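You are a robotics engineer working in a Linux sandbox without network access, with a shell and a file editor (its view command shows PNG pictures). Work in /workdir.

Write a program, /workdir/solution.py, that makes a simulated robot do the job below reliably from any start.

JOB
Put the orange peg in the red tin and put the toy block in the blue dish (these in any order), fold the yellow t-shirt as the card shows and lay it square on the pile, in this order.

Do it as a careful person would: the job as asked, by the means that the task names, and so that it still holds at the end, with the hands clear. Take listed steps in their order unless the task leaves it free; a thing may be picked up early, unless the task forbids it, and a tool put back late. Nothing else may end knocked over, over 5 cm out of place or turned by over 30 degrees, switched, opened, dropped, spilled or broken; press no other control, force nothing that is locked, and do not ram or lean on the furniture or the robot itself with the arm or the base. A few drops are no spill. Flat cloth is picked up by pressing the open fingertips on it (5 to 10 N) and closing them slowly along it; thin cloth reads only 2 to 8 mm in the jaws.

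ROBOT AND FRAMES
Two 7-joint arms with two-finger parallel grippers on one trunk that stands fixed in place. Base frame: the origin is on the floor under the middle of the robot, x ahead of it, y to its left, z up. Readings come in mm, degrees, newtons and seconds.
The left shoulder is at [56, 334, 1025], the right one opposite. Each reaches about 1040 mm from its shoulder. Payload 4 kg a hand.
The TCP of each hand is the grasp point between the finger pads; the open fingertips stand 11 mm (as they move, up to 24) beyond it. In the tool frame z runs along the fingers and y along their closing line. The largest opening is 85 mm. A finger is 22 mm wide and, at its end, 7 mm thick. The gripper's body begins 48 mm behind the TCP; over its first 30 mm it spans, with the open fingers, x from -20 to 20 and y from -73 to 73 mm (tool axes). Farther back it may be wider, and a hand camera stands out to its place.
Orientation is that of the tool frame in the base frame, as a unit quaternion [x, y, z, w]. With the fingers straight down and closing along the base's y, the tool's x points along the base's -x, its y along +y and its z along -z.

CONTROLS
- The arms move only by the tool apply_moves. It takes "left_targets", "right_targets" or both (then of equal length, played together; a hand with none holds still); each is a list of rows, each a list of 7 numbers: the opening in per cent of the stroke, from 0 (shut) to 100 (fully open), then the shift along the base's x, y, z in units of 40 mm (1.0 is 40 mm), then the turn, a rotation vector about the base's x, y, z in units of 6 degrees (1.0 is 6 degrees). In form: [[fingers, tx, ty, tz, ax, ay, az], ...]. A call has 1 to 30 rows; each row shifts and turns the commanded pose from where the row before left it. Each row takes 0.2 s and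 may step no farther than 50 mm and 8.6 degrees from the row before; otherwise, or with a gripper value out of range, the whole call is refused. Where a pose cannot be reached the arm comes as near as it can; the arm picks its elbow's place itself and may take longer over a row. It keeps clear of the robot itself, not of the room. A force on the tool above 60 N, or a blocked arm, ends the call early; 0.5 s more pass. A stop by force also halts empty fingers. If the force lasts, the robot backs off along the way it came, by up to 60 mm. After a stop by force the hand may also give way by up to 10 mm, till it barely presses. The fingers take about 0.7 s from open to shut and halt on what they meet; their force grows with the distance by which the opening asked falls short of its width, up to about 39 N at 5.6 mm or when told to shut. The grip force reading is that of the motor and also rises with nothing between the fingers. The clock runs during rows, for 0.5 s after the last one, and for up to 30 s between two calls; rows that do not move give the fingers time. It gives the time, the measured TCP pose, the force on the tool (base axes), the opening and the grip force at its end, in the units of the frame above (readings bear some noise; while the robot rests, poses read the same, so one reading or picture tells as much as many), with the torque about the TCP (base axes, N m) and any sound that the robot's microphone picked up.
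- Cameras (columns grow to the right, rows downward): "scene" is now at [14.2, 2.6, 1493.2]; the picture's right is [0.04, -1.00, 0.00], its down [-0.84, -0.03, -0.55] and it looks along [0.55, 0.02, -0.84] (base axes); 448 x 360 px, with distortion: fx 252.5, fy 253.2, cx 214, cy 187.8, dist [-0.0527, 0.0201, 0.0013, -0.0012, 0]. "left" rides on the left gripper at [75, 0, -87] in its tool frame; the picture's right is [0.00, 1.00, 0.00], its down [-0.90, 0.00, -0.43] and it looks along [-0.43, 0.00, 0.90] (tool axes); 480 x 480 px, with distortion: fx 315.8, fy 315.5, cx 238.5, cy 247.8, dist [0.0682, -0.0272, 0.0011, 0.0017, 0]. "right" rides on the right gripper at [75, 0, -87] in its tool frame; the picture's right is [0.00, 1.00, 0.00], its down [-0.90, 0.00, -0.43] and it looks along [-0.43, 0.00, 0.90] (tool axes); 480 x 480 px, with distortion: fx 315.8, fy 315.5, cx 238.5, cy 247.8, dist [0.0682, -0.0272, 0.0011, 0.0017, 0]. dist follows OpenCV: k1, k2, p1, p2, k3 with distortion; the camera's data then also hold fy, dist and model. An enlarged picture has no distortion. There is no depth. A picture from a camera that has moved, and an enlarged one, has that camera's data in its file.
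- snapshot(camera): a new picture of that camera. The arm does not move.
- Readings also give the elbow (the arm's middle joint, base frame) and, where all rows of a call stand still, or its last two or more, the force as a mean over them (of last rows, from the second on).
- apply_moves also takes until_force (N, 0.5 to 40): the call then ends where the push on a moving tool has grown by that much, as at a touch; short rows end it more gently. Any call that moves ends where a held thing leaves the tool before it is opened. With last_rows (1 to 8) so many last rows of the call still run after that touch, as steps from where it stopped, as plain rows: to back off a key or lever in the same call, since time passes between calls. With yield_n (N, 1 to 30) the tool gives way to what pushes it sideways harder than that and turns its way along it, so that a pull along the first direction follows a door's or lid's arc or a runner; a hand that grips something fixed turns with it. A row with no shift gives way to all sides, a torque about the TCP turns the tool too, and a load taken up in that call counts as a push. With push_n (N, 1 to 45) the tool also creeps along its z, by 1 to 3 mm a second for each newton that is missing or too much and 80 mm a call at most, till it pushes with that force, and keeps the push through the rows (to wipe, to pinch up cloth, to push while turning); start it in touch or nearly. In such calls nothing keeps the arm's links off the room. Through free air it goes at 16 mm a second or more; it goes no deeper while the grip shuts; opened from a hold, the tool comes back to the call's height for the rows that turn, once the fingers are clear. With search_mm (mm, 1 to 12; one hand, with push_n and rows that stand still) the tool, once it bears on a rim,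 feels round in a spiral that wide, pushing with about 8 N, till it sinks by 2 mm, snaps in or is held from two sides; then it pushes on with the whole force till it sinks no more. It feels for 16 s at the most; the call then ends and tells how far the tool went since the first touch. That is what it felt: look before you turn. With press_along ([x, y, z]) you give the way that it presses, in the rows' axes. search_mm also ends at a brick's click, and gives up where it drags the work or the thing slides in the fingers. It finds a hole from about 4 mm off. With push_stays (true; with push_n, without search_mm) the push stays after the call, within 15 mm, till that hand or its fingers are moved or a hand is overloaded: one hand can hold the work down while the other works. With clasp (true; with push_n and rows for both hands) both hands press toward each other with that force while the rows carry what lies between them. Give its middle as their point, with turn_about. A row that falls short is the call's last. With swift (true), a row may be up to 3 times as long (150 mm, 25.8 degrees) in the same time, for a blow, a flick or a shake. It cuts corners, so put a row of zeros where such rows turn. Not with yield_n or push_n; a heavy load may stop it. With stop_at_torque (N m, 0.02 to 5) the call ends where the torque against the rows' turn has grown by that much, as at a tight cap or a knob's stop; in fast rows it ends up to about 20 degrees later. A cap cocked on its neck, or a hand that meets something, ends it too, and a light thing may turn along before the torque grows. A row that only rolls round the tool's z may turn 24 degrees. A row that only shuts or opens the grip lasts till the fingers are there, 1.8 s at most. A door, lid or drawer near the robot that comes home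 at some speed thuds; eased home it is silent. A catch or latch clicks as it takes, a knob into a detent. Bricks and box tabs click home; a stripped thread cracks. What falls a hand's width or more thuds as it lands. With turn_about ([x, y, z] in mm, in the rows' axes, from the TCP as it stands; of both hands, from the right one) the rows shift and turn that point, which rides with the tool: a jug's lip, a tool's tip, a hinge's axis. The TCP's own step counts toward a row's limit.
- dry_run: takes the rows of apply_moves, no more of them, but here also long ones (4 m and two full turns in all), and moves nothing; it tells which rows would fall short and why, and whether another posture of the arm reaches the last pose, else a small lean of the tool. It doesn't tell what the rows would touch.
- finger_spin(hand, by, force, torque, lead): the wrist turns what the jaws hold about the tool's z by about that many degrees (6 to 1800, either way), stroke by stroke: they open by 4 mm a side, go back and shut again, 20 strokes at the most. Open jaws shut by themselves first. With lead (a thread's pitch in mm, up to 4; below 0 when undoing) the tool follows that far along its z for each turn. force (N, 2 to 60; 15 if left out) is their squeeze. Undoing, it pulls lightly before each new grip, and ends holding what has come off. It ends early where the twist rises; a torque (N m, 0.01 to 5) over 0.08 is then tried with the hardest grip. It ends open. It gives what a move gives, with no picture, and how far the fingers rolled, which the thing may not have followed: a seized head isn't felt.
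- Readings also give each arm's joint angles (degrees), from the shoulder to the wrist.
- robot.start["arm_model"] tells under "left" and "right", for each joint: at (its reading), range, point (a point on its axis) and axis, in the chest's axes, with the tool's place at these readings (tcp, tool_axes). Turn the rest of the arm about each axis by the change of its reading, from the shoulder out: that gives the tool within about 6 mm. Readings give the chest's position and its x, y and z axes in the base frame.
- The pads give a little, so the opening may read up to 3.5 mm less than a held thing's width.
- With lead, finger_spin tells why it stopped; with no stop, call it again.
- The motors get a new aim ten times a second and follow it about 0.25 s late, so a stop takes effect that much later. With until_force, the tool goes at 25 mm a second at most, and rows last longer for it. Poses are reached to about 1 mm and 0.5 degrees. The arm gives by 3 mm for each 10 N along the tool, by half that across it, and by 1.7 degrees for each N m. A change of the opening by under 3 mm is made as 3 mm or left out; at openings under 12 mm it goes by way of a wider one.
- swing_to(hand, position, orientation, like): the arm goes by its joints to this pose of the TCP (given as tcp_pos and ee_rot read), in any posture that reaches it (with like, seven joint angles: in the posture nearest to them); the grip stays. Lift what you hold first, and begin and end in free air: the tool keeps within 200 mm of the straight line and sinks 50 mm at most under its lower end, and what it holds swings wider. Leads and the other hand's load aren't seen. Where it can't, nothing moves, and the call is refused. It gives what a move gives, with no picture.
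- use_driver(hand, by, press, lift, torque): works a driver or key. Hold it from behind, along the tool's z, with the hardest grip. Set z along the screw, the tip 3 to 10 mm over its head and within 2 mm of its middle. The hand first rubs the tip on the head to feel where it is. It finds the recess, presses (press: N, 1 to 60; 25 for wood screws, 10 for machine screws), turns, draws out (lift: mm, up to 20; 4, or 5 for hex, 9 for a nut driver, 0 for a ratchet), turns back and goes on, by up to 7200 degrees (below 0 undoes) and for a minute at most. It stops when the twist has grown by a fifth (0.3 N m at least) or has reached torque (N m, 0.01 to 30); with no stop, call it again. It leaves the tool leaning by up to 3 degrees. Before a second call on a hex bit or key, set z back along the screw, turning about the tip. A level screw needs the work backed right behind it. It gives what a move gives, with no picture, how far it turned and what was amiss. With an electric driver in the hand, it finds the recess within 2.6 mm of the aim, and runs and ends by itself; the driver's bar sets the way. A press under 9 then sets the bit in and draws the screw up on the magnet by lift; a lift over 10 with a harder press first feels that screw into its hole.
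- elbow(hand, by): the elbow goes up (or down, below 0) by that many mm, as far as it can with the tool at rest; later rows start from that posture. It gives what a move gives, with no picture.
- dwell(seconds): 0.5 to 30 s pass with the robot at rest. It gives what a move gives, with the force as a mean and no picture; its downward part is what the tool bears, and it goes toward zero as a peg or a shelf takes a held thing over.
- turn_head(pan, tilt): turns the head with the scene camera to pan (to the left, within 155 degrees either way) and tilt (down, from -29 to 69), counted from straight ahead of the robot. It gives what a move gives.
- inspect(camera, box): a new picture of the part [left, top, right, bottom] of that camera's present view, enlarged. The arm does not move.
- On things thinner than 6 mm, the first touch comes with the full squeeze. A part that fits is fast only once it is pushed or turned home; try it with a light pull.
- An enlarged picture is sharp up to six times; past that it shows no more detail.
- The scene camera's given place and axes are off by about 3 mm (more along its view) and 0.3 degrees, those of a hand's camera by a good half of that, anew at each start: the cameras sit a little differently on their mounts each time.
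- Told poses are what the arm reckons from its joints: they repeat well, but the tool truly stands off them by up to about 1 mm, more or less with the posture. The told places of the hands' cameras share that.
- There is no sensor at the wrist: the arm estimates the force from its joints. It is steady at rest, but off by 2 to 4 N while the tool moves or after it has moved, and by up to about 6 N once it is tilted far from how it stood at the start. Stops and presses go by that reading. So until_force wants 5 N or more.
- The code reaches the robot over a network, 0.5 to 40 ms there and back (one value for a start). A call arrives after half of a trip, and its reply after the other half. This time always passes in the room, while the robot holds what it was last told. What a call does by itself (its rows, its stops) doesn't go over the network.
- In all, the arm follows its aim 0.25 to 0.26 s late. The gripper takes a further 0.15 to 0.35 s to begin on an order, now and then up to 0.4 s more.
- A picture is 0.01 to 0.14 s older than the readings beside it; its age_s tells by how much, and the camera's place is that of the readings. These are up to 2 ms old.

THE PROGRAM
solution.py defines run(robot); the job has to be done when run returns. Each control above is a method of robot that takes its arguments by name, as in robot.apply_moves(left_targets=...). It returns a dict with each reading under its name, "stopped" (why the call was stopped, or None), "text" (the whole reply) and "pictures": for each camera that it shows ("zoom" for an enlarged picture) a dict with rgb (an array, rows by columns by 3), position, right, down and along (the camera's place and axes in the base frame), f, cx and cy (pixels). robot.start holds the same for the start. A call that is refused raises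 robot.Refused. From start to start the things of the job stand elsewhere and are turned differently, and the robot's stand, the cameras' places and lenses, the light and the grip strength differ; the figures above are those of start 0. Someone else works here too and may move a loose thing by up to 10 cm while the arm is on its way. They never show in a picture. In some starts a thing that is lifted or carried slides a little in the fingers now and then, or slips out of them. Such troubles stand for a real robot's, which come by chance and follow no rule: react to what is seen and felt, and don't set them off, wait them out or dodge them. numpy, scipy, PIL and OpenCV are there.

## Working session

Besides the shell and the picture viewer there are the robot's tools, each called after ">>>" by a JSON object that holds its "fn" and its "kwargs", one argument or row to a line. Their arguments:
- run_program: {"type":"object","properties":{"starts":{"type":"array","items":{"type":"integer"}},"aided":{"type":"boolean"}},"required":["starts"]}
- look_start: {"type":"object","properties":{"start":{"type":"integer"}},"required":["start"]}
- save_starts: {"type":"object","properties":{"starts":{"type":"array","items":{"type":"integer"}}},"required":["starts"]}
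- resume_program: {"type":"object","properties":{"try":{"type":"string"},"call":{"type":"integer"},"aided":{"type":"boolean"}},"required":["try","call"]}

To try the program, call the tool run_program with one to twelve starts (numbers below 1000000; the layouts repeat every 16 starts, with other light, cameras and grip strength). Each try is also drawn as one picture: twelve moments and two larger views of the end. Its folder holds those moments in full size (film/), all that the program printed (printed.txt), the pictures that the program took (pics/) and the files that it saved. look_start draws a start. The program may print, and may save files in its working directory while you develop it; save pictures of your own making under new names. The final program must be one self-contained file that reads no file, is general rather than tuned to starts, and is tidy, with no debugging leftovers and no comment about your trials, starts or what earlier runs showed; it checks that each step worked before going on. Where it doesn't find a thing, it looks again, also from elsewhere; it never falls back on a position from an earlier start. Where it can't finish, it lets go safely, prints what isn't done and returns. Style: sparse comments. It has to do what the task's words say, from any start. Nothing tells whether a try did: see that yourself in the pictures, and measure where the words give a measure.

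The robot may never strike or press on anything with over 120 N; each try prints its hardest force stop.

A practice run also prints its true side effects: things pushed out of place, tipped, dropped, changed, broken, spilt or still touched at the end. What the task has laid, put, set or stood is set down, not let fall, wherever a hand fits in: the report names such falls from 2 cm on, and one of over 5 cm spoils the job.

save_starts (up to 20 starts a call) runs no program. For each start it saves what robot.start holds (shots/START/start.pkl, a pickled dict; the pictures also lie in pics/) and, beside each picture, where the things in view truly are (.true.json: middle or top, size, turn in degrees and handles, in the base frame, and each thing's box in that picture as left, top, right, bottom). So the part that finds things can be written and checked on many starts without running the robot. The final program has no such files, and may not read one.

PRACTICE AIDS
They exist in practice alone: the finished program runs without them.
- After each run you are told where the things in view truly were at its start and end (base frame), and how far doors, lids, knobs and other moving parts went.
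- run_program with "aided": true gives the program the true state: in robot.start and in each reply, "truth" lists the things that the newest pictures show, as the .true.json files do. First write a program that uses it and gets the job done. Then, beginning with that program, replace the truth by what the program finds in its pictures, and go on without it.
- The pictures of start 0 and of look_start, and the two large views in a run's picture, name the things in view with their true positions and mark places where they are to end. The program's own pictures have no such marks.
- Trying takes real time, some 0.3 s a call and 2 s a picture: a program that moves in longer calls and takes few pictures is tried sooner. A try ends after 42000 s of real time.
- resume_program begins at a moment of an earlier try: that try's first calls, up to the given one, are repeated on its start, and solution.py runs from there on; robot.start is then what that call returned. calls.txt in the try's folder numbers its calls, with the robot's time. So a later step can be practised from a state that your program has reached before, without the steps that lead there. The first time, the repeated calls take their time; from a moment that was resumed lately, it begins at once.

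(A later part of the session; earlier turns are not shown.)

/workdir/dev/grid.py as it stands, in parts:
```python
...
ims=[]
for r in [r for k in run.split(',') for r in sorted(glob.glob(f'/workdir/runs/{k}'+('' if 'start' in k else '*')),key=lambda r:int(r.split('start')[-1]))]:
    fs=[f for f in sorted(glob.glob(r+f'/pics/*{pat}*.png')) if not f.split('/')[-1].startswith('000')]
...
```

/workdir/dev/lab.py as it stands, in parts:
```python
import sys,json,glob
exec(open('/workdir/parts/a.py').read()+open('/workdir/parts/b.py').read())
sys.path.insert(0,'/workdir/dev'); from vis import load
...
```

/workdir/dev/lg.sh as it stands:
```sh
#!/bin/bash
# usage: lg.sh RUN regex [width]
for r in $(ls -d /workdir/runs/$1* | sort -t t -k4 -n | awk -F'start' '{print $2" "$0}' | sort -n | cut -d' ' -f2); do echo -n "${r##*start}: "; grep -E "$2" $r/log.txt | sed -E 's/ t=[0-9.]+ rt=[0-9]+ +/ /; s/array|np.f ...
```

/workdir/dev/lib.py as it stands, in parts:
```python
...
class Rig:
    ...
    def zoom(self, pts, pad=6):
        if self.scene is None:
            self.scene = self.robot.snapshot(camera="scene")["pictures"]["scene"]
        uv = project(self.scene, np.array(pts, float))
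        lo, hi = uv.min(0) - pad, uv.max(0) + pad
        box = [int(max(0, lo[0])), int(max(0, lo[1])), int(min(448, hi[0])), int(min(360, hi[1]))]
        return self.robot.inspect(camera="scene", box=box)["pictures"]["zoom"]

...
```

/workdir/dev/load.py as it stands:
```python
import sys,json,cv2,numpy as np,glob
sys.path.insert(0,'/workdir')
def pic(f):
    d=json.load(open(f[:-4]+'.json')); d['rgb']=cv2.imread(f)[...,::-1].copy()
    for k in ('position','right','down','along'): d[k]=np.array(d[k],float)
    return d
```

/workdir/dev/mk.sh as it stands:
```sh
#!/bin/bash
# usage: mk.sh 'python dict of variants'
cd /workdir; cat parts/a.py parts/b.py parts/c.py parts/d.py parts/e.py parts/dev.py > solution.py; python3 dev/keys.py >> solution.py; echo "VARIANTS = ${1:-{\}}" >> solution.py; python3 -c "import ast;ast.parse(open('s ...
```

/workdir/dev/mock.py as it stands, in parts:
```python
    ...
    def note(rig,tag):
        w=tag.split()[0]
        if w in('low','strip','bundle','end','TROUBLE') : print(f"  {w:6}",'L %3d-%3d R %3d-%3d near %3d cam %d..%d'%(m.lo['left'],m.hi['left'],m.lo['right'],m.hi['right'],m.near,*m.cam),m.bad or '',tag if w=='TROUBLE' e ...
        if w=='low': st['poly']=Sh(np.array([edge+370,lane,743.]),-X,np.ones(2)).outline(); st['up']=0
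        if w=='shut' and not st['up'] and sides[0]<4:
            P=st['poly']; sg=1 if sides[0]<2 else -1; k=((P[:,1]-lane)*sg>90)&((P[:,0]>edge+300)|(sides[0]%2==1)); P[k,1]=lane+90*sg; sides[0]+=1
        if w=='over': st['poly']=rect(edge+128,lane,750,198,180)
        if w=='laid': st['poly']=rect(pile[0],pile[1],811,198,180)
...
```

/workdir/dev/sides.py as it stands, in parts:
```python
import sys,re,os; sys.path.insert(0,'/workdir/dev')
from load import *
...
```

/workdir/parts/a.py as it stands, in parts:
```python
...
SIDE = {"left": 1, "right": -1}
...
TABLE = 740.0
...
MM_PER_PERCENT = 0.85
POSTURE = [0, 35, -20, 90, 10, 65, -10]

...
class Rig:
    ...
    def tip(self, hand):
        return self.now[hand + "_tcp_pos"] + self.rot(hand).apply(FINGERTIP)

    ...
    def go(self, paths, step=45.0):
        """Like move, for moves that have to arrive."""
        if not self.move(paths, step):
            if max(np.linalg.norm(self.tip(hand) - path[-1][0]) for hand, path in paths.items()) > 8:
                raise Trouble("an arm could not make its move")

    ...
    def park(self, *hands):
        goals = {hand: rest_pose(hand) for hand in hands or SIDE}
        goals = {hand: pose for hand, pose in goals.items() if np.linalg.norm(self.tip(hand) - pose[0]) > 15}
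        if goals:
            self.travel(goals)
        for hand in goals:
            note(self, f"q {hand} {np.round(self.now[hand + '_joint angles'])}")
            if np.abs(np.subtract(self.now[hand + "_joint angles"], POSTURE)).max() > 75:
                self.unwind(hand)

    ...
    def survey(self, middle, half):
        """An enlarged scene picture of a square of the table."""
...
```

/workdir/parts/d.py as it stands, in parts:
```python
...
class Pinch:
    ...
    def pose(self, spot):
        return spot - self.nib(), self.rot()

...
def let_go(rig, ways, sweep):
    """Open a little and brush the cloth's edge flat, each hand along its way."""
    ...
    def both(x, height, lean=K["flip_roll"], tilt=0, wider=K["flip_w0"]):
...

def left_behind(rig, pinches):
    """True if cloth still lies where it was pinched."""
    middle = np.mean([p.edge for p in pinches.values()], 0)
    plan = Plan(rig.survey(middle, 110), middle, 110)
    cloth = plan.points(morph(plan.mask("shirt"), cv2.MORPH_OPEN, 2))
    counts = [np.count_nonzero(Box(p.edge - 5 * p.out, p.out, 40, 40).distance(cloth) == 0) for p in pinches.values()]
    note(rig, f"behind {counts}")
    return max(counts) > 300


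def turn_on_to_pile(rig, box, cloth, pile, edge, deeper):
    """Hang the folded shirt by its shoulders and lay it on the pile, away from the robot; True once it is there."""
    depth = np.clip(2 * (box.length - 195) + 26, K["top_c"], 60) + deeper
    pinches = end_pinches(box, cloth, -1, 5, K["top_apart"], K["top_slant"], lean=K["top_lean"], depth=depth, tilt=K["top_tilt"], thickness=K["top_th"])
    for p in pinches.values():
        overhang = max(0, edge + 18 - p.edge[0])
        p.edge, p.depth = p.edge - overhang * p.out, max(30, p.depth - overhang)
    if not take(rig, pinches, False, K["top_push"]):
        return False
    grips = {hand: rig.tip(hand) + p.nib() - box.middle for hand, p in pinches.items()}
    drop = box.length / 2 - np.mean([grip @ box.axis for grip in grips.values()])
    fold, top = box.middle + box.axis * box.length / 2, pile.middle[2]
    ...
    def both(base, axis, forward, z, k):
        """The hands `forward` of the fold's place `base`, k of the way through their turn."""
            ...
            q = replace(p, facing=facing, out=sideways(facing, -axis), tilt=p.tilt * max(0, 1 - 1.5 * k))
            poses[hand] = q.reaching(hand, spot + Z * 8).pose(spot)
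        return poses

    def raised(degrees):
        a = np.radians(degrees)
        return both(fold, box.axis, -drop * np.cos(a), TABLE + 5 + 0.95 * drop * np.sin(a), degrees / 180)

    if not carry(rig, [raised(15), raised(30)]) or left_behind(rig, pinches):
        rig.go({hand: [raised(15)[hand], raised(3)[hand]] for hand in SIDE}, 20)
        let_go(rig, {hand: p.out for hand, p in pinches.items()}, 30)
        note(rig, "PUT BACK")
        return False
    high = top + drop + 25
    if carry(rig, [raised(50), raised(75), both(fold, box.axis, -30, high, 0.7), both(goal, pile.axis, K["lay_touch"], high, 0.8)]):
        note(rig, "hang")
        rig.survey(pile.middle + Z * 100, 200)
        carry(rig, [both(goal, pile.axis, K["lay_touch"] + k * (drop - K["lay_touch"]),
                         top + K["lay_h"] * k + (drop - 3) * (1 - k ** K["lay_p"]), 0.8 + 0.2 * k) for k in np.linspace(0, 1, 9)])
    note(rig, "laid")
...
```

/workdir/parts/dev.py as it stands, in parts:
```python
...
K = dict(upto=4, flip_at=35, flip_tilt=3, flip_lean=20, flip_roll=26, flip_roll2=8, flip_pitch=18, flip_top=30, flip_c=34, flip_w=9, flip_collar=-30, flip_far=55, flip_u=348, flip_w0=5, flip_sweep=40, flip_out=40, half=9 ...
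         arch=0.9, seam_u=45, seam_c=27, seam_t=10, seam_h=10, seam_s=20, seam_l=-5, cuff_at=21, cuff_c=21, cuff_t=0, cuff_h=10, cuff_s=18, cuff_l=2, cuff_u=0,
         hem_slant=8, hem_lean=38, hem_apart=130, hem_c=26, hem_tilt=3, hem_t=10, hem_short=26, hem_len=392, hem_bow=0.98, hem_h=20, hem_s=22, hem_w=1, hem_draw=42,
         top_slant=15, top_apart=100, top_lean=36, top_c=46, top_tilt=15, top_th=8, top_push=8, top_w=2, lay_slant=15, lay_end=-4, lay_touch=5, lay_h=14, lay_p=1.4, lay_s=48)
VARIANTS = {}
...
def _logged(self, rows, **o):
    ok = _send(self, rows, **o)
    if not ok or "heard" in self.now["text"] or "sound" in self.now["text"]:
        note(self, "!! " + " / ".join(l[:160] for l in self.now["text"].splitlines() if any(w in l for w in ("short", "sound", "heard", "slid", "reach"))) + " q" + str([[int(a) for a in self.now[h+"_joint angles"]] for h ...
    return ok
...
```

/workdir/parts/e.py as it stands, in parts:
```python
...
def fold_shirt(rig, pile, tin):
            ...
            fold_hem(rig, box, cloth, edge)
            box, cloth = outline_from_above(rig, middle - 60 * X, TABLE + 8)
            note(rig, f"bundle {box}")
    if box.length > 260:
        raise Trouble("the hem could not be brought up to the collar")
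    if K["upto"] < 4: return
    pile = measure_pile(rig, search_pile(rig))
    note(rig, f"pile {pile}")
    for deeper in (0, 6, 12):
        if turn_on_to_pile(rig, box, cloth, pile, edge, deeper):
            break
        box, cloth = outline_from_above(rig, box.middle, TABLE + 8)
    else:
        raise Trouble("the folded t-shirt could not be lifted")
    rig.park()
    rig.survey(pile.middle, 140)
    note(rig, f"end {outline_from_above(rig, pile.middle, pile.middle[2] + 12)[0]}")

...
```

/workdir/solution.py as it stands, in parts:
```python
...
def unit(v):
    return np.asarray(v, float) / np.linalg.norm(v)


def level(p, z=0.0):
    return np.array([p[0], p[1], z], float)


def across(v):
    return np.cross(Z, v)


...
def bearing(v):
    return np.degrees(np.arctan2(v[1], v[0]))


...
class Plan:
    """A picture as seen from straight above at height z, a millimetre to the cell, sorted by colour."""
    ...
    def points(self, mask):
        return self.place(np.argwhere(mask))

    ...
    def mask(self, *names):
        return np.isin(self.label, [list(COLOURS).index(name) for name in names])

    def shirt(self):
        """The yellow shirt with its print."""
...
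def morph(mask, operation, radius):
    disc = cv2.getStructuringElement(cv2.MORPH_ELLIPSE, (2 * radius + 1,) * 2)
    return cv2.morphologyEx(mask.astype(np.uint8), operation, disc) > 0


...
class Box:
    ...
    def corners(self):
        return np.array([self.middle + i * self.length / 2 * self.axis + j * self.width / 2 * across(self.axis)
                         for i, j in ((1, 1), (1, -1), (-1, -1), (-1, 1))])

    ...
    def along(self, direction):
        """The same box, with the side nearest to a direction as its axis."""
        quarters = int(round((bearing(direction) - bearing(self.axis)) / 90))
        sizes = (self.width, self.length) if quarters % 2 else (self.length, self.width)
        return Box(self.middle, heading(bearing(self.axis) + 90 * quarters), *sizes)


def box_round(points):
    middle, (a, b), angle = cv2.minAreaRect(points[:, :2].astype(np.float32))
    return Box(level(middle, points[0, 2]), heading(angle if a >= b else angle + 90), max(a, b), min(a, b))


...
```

View /tmp/a.png

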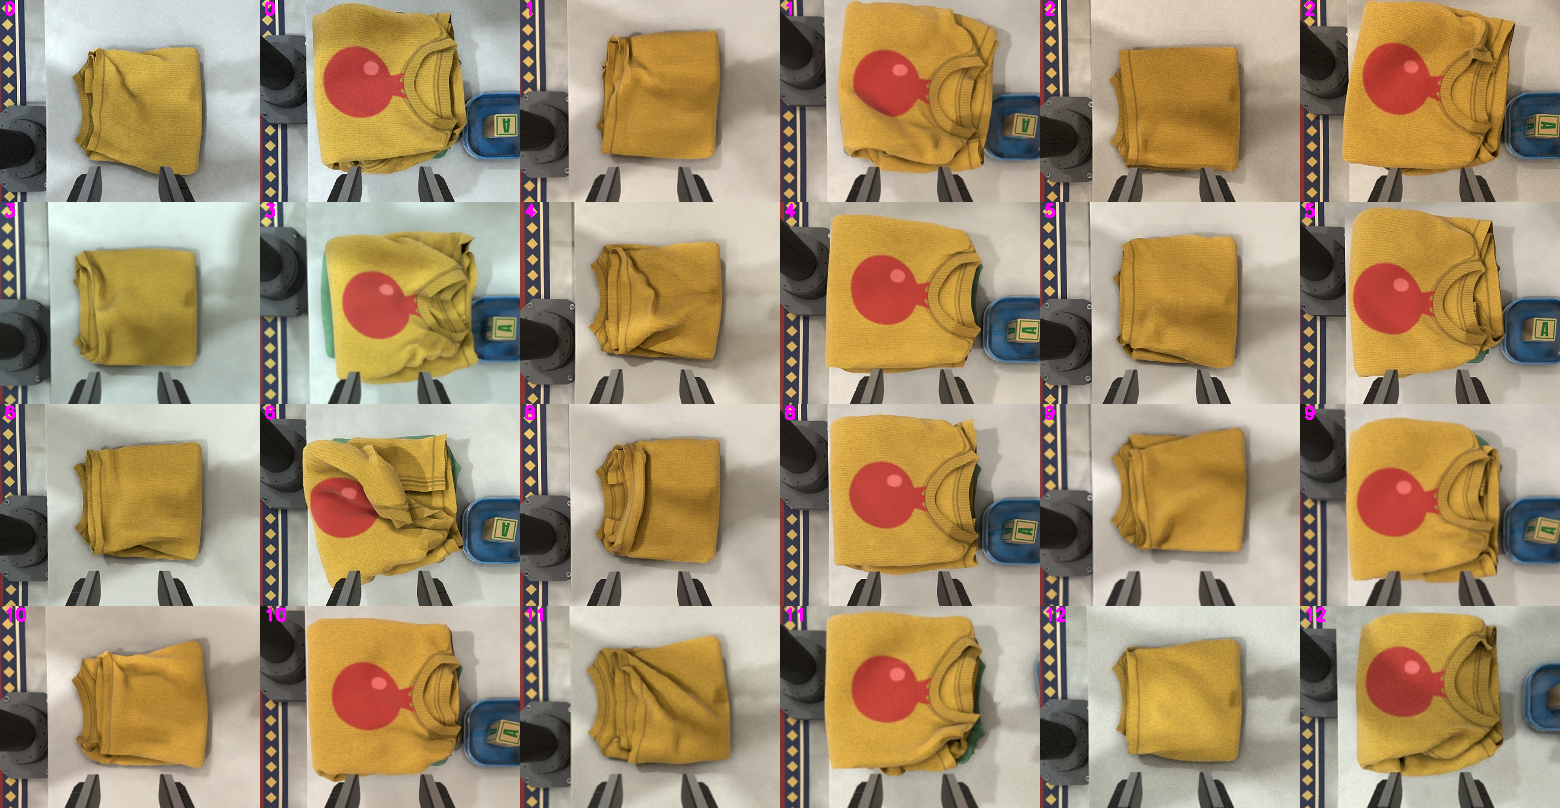

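```bash
cd /workdir; sed -i 's/if not ok or "heard"/if (not ok and "until_force" not in o) or "heard"/' parts/dev.py
cat > dev/fin.py <<'E'
import sys,re; sys.path[:0]=['/workdir/dev','/workdir']
from load import *
from solution import *
from numpy import array
# usage: fin.py RUN [cols] [size]: final plans with the pile's outline; prints edge offsets (near, far, right, left)
cols=int(sys.argv[2]) if len(sys.argv)>2 else 6; S=int(sys.argv[3]) if len(sys.argv)>3 else 260
ims=[]
for r in [r for k in sys.argv[1].split(',') for r in sorted(glob.glob(f'/workdir/runs/{k}'+('' if 'start' in k else '*')),key=lambda r:int(r.split('start')[-1]))]:
    L=open(r+'/log.txt').read(); m=re.findall(r'^pile (Box\(.*\)) t=',L,re.M)
    if not m or '\nend ' not in L: print(r,'no end'); continue
    pile=eval(m[-1]); p=pic(sorted(glob.glob(r+'/pics/*right.png'))[-1])
    plan=Plan(p,pile.middle,135,pile.middle[2]+10); c=plan.points(plan.shirt())
    own=(c-pile.middle)@np.stack([pile.axis,across(pile.axis)],1)
    ext=np.r_[-own[:,0].min()-pile.length/2,own[:,0].max()-pile.length/2,-own[:,1].min()-pile.width/2,own[:,1].max()-pile.width/2]
    b=box_round(c).along(X)
    print(r.split('/')[-1],'out near/far/right/left',ext.round().astype(int),'size %d x %d'%(b.length,b.width),'turn %.0f'%(bearing(b.axis)-bearing(pile.axis)),'fill %.2f'%(len(c)/b.length/b.width), 'pile %d x %d'%(pile.length,pile.width))
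    im=np.ascontiguousarray(plan.rgb[...,::-1]); im=cv2.convertScaleAbs(im,alpha=min(2,225/max(1,np.percentile(im[...,2],97))))
    cv2.polylines(im,[np.int32((pile.corners()[:,:2]-plan.corner)[:,::-1])],True,(255,0,0),1)
    im=cv2.resize(im[::-1,::-1],(S,S),interpolation=cv2.INTER_CUBIC); cv2.putText(im,r.split('start')[-1],(4,14),0,0.55,(255,0,255),2); ims.append(im)
while len(ims)%cols: ims.append(ims[0]*0)
cv2.imwrite('/tmp/a.png',np.vstack([np.hstack(ims[i:i+cols]) for i in range(0,len(ims),cols)]))
E
python3 dev/fin.py 025; dev/lg.sh 025 '^strip|^bundle|^behind' 200 x; grep -A12 '^pile' runs/025_start6/log.txt | cut -c1-170
```

```text
025_start0 out near/far/right/left [-8 -4 12 14] size 187 x 207 turn 0 fill 0.86 pile 199 x 182
025_start1 out near/far/right/left [-11  12  12  19] size 194 x 207 turn -5 fill 0.91 pile 198 x 181
025_start2 out near/far/right/left [ 8  6 14 19] size 198 x 212 turn -8 fill 0.90 pile 197 x 181
025_start3 out near/far/right/left [-22  13  23 -16] size 184 x 186 turn 4 fill 0.91 pile 196 x 179
025_start4 out near/far/right/left [ 5 -8  8  8] size 197 x 198 turn 0 fill 0.89 pile 200 x 183
025_start5 out near/far/right/left [-1 -4 14 13] size 191 x 210 turn 4 fill 0.71 pile 198 x 181
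025_start6 out near/far/right/left [  7  -8  24 -18] size 186 x 181 turn 7 fill 0.73 pile 196 x 180
025_start8 out near/far/right/left [  0 -11   8  10] size 187 x 201 turn 1 fill 0.92 pile 199 x 182
025_start9 out near/far/right/left [  2 -12  18   2] size 189 x 200 turn 0 fill 0.91 pile 198 x 180
025_start10 out near/far/right/left [-1 -9 13  4] size 186 x 198 turn 2 fill 0.90 pile 197 x 181
025_start11 out near/far/right/left [  6 -13   6  10] size 190 x 196 turn -1 fill 0.89 pile 197 x 181
025_start12 out near/far/right/left [-4 -7  7 15] size 185 x 203 turn -3 fill 0.90 pile 197 x 182
0: strip 570., 69., 746., 1., 0., 0., 395.99, 179.99 ;bundle 545.68, 61.93, 748. , 1. , 0.01, 0. , 202.42, 199.28 ;behind int640, int640 ;
1: strip 569.52, 8.37, 746. , 1. , -0.02, 0. , 393.45, 189.68 ;bundle 541.41, 14.2 , 748. , 1. , -0.05, 0. , 189.76, 201.59 ;behind int640, int640 ;
2: strip 566.7 , 17.22, 746. , 1. , 0.03, 0. , 390.11, 184.22 ;bundle 532.5, 18. , 748. , 1., 0., 0., 205.0, 194.0 ;behind int640, int640 ;
3: strip 610.08, 20.25, 746. , 1. , 0.01, 0. , 389.06, 174.31 ;bundle 584.5 , 21.92, 748. , 1. , -0.01, 0. , 193.88, 182.87 ;behind int640, int640 ;
4: strip 567.85, 35.13, 746. , 1. , -0.02, 0. , 392.44, 180.07 ;bundle 531.67, 41.97, 748. , 1. , -0.04, 0. , 207.70, 182.72 ;behind int640, int640 ;
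5: strip 557.54, 25.31, 746. , 1. , -0.02, 0. , 387.00, 187.94 ;bundle 531.5, 33.5, 748. , 1., 0., 0., 195.0, 207.0 ;behind int640, int640 ;
6: strip 564.6 , -3.55, 746. , 1. , 0.01, 0. , 390.11, 169.93 ;bundle 543., 8., 748., 1., 0., 0., 200.0, 182.0 ;behind int640, int640 ;
8: strip 571.09, -3.45, 746. , 1. , -0.03, 0. , 389.44, 178.22 ;bundle 538.86, 8.61, 748. , 1. , -0.01, 0. , 194.67, 191.89 ;behind int640, int640 ;
9: strip 563.1 , -12.14, 746. , 1. , 0.01, 0. , 399.42, 177.15 ;bundle 534.5, 1. , 748. , 1., 0., 0., 211.0, 190.0 ;behind int640, int640 ;
10: strip 562.68, -25.38, 746. , 1. , 0.02, 0. , 391.01, 184.49 ;bundle 546.25, -22.99, 748. , 1. , 0.06, 0. , 209.51, 197.58 ;behind int640, int640 ;
11: strip 566.71, 30.97, 746. , 1. , 0.02, 0. , 405.09, 182.32 ;bundle 537.51, 33.3 , 748. , 0.99, 0.12, 0. , 225.91, 193.76 ;behind int640, int640 ;
12: strip 574.54, 17.23, 746. , 1. , -0.01, 0. , 388.09, 176.81 ;bundle 545.52, 24.42, 748. , 1. , 0.05, 0. , 199.27, 189.36 ;behind int640, int640 ;
pile Box(middle=array([ 527.83, -381.5 ,  802.99]), axis=array([1.  , 0.01, 0.  ]), length=196.66160583496094, width=180.19760131835938) t=238.9 rt=1182  | r [439, -445, 
down t=248.6 rt=1217  | l [457, 64, 751] F[1, 0, 7] w55.0 | r [457, -33, 751] F[-1, -1, 6] w55.7
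shut t=250.5 rt=1259  | l [482, 57, 751] F[-2, 1, 10] w4.5 | r [484, -25, 751] F[-3, 0, 10] w4.8
behind [np.int64(0), np.int64(0)] t=252.6 rt=1305  | l [505, 57, 826] F[1, -2, 1] w3.8 | r [505, -26, 826] F[-1, -2, -1] w4.8
hang t=259.1 rt=1418  | l [429, -333, 990] F[1, -2, 2] w3.8 | r [430, -418, 989] F[0, -2, 1] w4.8
laid t=262.8 rt=1504  | l [581, -330, 823] F[0, 0, 1] w3.8 | r [582, -417, 824] F[-3, 0, 2] w4.8
q left [-16.  20.  23.  92.  -9.  69.  41.] t=272.4 rt=1556 
q right [ -5.  22.  39.  93. -15.  70.  47.] t=272.4 rt=1556 
end Box(middle=array([ 519.35, -397.33,  814.99]), axis=array([0.99, 0.14, 0.  ]), length=184.30767822265625, width=179.5518035888672) t=275.8 rt=1560  | r [528, -472, 91
q right [ -5.  22.  38.  93. -14.  70.  46.] t=279.3 rt=1562 
```

View /tmp/a.png

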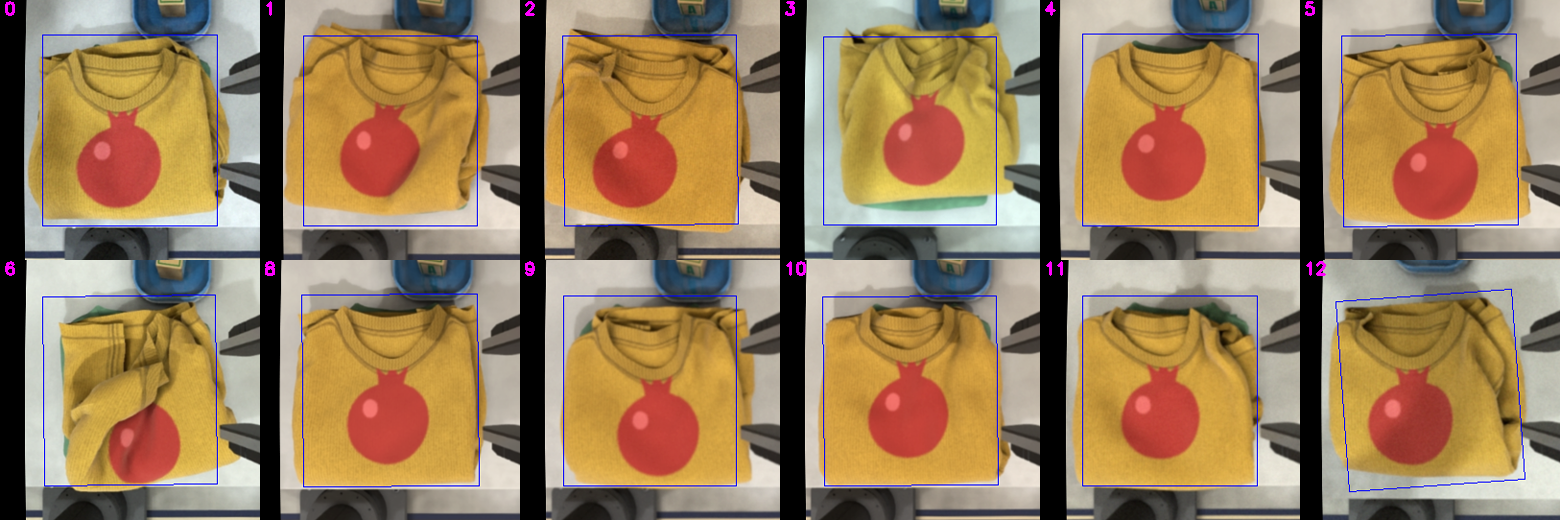

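```bash
cd /workdir; python3 dev/grid.py 025_start3,025_start6,025_start1,025_start12,025_start4,025_start8 zoom -3,-2 6 260; dev/lg.sh 025 '^shut|^laid' 900 | sed -E 's/.*(shut[^;]*;laid[^;]*;)$/\1/' 
```

```text
shut | l 484, 108, 750 F11 w6.8 | r 487, 27, 750 F12 w4.2;laid | l 584, -234, 822 F1 w6.1 | r 584, -319, 821 F3 w3.4;
shut | l 495, 52, 750 F8 w6.5 | r 485, -28, 750 F8 w6.0;laid | l 575, -343, 820 F2 w6.0 | r 576, -427, 819 F4 w4.8;
shut | l 471, 56, 750 F6 w6.5 | r 471, -26, 750 F8 w4.4;laid | l 582, -293, 824 F3 w4.8 | r 584, -380, 823 F1 w4.1;
shut | l 530, 75, 749 F10 w4.8 | r 537, -7, 751 F10 w8.4;laid | l 620, -277, 820 F0 w4.8 | r 621, -363, 820 F3 w7.6;
shut | l 477, 85, 751 F8 w4.8 | r 472, 5, 751 F8 w7.2;laid | l 580, -291, 818 F4 w4.3 | r 581, -376, 817 F3 w3.6;
shut | l 474, 64, 750 F9 w4.3 | r 479, -17, 749 F6 w6.1;laid | l 578, -298, 820 F0 w4.3 | r 579, -382, 819 F-1 w4.1;
shut | l 482, 57, 751 F10 w4.5 | r 484, -25, 751 F10 w4.8;laid | l 581, -330, 823 F1 w3.8 | r 582, -417, 824 F2 w4.8;
shut | l 484, 46, 750 F8 w5.6 | r 482, -35, 751 F8 w5.9;laid | l 578, -343, 817 F4 w3.6 | r 580, -429, 817 F3 w4.3;
shut | l 482, 44, 750 F9 w3.5 | r 482, -38, 751 F6 w5.6;laid | l 574, -386, 823 F2 w3.1 | r 575, -473, 823 F0 w4.9;
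shut | l 491, 15, 750 F10 w6.5 | r 492, -65, 751 F9 w4.0;laid | l 577, -386, 824 F0 w4.3 | r 579, -473, 823 F4 w3.6;
shut | l 481, 86, 751 F7 w4.8 | r 483, 4, 749 F10 w3.3;laid | l 577, -273, 824 F-1 w4.4 | r 578, -358, 824 F0 w2.9;
shut | l 484, 75, 751 F8 w6.4 | r 490, -7, 750 F7 w5.8;laid | l 594, -283, 820 F3 w4.5 | r 601, -368, 817 F0 w3.8;
```

View /tmp/a.png

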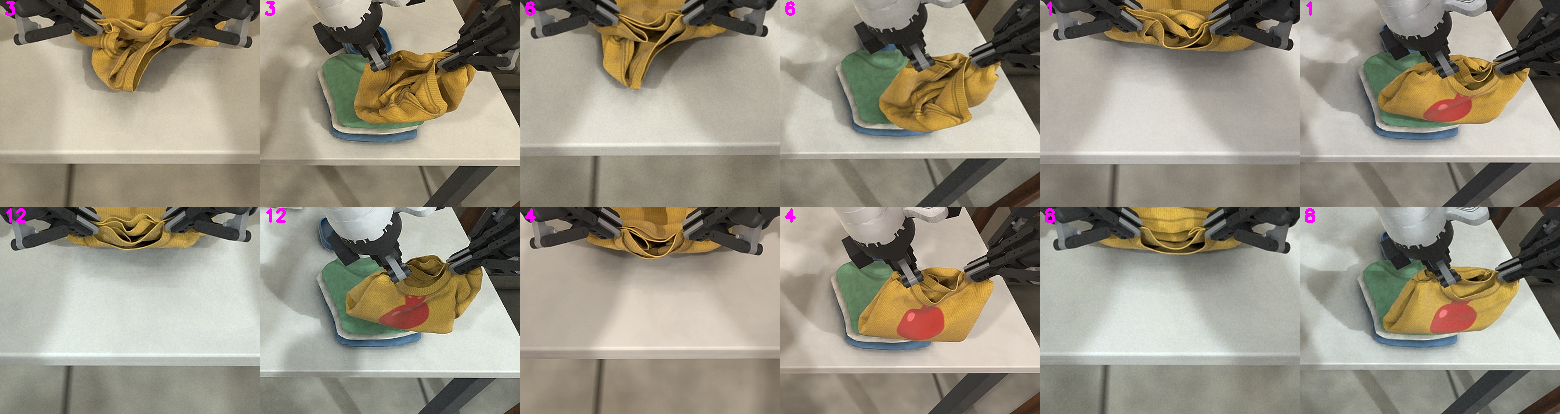

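```bash
cd /workdir; cat > /tmp/t.py <<'E'
import sys,re; sys.path[:0]=['/workdir/dev','/workdir']
from load import *
from solution import *
for r in sorted(glob.glob('/workdir/runs/025*')+glob.glob('/workdir/runs/021*')+glob.glob('/workdir/runs/019*'),key=lambda r:(r[14:17],int(r.split('start')[-1]))):
    L=open(r+'/log.txt').read(); m=re.findall(r'^behind.*l (\[.*?\]) F.* r (\[.*?\]) F',L,re.M)
    if not m or '\nhang' not in L: continue
    tips=np.array([eval(t) for t in m[-1]],float); mid=tips.mean(0)
    p=pic(sorted(glob.glob(r+'/pics/*zoom.png'))[-3])
    plan=Plan(p,mid,130,mid[2]); c=plan.points(morph(plan.mask("shirt"), cv2.MORPH_OPEN, 2))
    way=across(unit(level(tips[0]-tips[1]))); d=(c-mid)@way
    print(r[14:].replace('_start',':'), int(d.max()), (d>35).sum(), end=' | ')
E
python3 /tmp/t.py
```

```text
019:0 56 269 | 019:1 67 1490 | 019:2 22 0 | 019:4 33 0 | 019:5 28 0 | 019:6 20 0 | 019:9 27 0 | 019:10 27 0 | 019:11 29 0 | 019:13 17 0 | 019:14 11 0 | 021:0 19 0 | 021:1 38 39 | 021:3 90 2992 | 021:4 34 0 | 021:5 37 11 | 021:6 82 2145 | 021:7 39 44 | 021:8 84 2618 | 021:13 73 1320 | 025:0 13 0 | 025:1 27 0 | 025:2 33 0 | 025:3 82 1869 | 025:4 38 35 | 025:5 32 0 | 025:6 84 1530 | 025:8 20 0 | 025:9 41 119 | 025:10 33 0 | 025:11 28 0 | 025:12 22 0 | 
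```

```bash
cd /workdir; cat > /tmp/sub.py <<'E'
def sub(f,a,b):
    f='/workdir/parts/'+f+'.py'; s=open(f).read(); assert s.count(a)==1,(f,a,s.count(a)); open(f,'w').write(s.replace(a,b))
def between(f,a,b,new):
    f='/workdir/parts/'+f+'.py'; s=open(f).read(); assert s.count(a)==1,(f,a,s.count(a)); i=s.index(a); j=s.index(b,i) if b else len(s); open(f,'w').write(s[:i]+new+s[j:])
E
cp /tmp/sub.py dev/sub.py; cd dev; python3 - <<'E'
from sub import *
between('d','def left_behind','def turn_on_to_pile','''def layer_dropped(rig, axis):
    """True if cloth droops on the near side of the raised hands."""
    middle = (rig.tip("left") + rig.tip("right")) / 2
    plan = Plan(rig.survey(middle - 50 * axis, 130), middle, 130, middle[2])
    cloth = plan.points(morph(plan.mask("shirt"), cv2.MORPH_OPEN, 2))
    note(rig, f"behind {np.count_nonzero((middle - cloth) @ axis > 35)}")
    return np.count_nonzero((middle - cloth) @ axis > 35) > 700


''')
sub('d','''or left_behind(rig, pinches):
        rig.go({hand: [raised(15)[hand], raised(3)[hand]] for hand in SIDE}, 20)
        let_go(rig, {hand: p.out for hand, p in pinches.items()}, 30)
''','''or layer_dropped(rig, box.axis):
        back = [raised(15), both(fold, box.axis, 8 - drop, TABLE + 14, 0)]
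        rig.go({hand: [pose[hand] for pose in back] for hand in SIDE}, 20)
        let_go(rig, {hand: p.out for hand, p in pinches.items()}, 30)
''')
sub('d','''def turn_on_to_pile(rig, box, cloth, pile, edge, deeper):''','''def turn_on_to_pile(rig, box, cloth, pile, edge, steeper):''')
sub('d','''    depth = np.clip(2 * (box.length - 195) + 26, K["top_c"], 60) + deeper
''','''    depth = np.clip(2 * (box.length - 195) + 36, K["top_c"], 62)
''')
sub('d','tilt=K["top_tilt"], thickness','tilt=K["top_tilt"] + steeper, thickness')
sub('e','''    for deeper in (0, 6, 12):
        if turn_on_to_pile(rig, box, cloth, pile, edge, deeper):''','''    for steeper in (0, 5, 9):
        if turn_on_to_pile(rig, box, cloth, pile, edge, steeper):''')
sub('a','''            note(self, f"q {hand} {np.round(self.now[hand + '_joint angles'])}")
            if np.abs(np.subtract(self.now[hand + "_joint angles"], POSTURE)).max() > 75:
''','''            if np.abs(np.subtract(self.now[hand + "_joint angles"], POSTURE)).max() > 55:
                note(self, f"q {hand} {np.round(self.now[hand + '_joint angles'])}")
''')
sub('a','POSTURE = [0, 35, -20, 90, 10, 65, -10]','POSTURE = [-35, 20, -5, 92, 2, 68, 30]')
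sub('dev','hem_short=26','hem_short=36'); sub('dev','top_c=46','top_c=54'); sub('dev','lay_end=-4','lay_end=1')
E
cd ..; grep -h '^q ' runs/025*/log.txt | sed 's/ t=.*//; s/q [a-z]* //; s/[][]//g' | python3 -c "
import sys,numpy as np
a=np.array([[float(x) for x in l.split()] for l in sys.stdin]); print(a.min(0),a.max(0)); print(a[np.abs(a-[-35,20,-5,92,2,68,30]).max(1)>50])"
dev/mk.sh '{**{k: dict(half=80) for k in (7,13,14,15,17,33)}, **{k: dict(half=85) for k in (3,6,49,65,81,97)}}' | cut -c1-50; python3 dev/mock.py 3 7 2>&1 | tail -4 | cut -c1-200
```

```text
[-59.  19. -40.  90. -18.  68.  16.] [-1. 25. 45. 93. 17. 71. 50.]
[]
VARIANTS = {**{k: dict(half=80) for k in (7,13,14,
  File "/workdir/dev/mock.py", line 33, in apply_moves
    r=np.array(r[i]); assert np.linalg.norm(r[1:4])*40<=50.01 and np.linalg.norm(r[4:])*6<=8.6 and 0<=r[0]<=100,r
                             ^^^^^^^^^^^^^^^^^^^^^^^^^^^^^^^^^^^^^^^^^^^^^^^^^^^^^^^^^^^^^^^^^^^^^^^^^^^^^^^^^^
AssertionError: [47.06  0.    0.    1.38  0.    0.    0.  ]
```

```bash
cd /workdir; sed -n 26,34p dev/mock.py | cut -c1-200; sed -i 's/np.linalg.norm(r\[1:4\])\*40<=50.01/np.linalg.norm(r[1:4])*40<=(150 if k.get("swift") else 50.01)/' dev/mock.py; python3 dev/mock.py 3 7 2>&1 | tail -4 | cut -c1-200
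```

```text
            r=R.from_quat(s.n[h+'_ee_rot']); return dict(position=s.n[h+'_tcp_pos']+r.apply([75,0,-87]),right=r.apply([0,1,0]),down=r.apply([-.903,0,-.43]),along=r.apply([-.43,0,.903]),f=315.,cx=240.,
        def apply_moves(s,left_targets=None,right_targets=None,**k):
            rows={h:r for h,r in(('left',left_targets),('right',right_targets)) if r}
            assert len({len(r) for r in rows.values()})==1 and 1<=len(list(rows.values())[0])<=30
            n=s.n=dict(s.n)
            for i in range(len(list(rows.values())[0])):
                for h,r in rows.items():
                    r=np.array(r[i]); assert np.linalg.norm(r[1:4])*40<=50.01 and np.linalg.norm(r[4:])*6<=8.6 and 0<=r[0]<=100,r
                    n[h+'_tcp_pos']=np.array(n[h+'_tcp_pos'])+r[1:4]*40; q=R.from_rotvec(r[4:]*6,degrees=True)*R.from_quat(n[h+'_ee_rot']); n[h+'_ee_rot']=q.as_quat(); n[h+'_gripper_width']=max(3,r[0]
  strip  L 270-719 R 289-715 near 155 cam -92..28 {'left/<genexpr><move<let_go': 274, 'left/shake<let_go<turn_face_down': 270, 'left/shake<let_go<fold_side': 719, 'right/shake<let_go<fold_side': 715} 
  bundle L 368-682 R 377-686 near 133 cam -105..0  
  TROUBLE L 326-518 R 295-518 near 101 cam -121..0  TROUBLE the folded t-shirt could not be lifted
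the folded t-shirt could not be lifted
```

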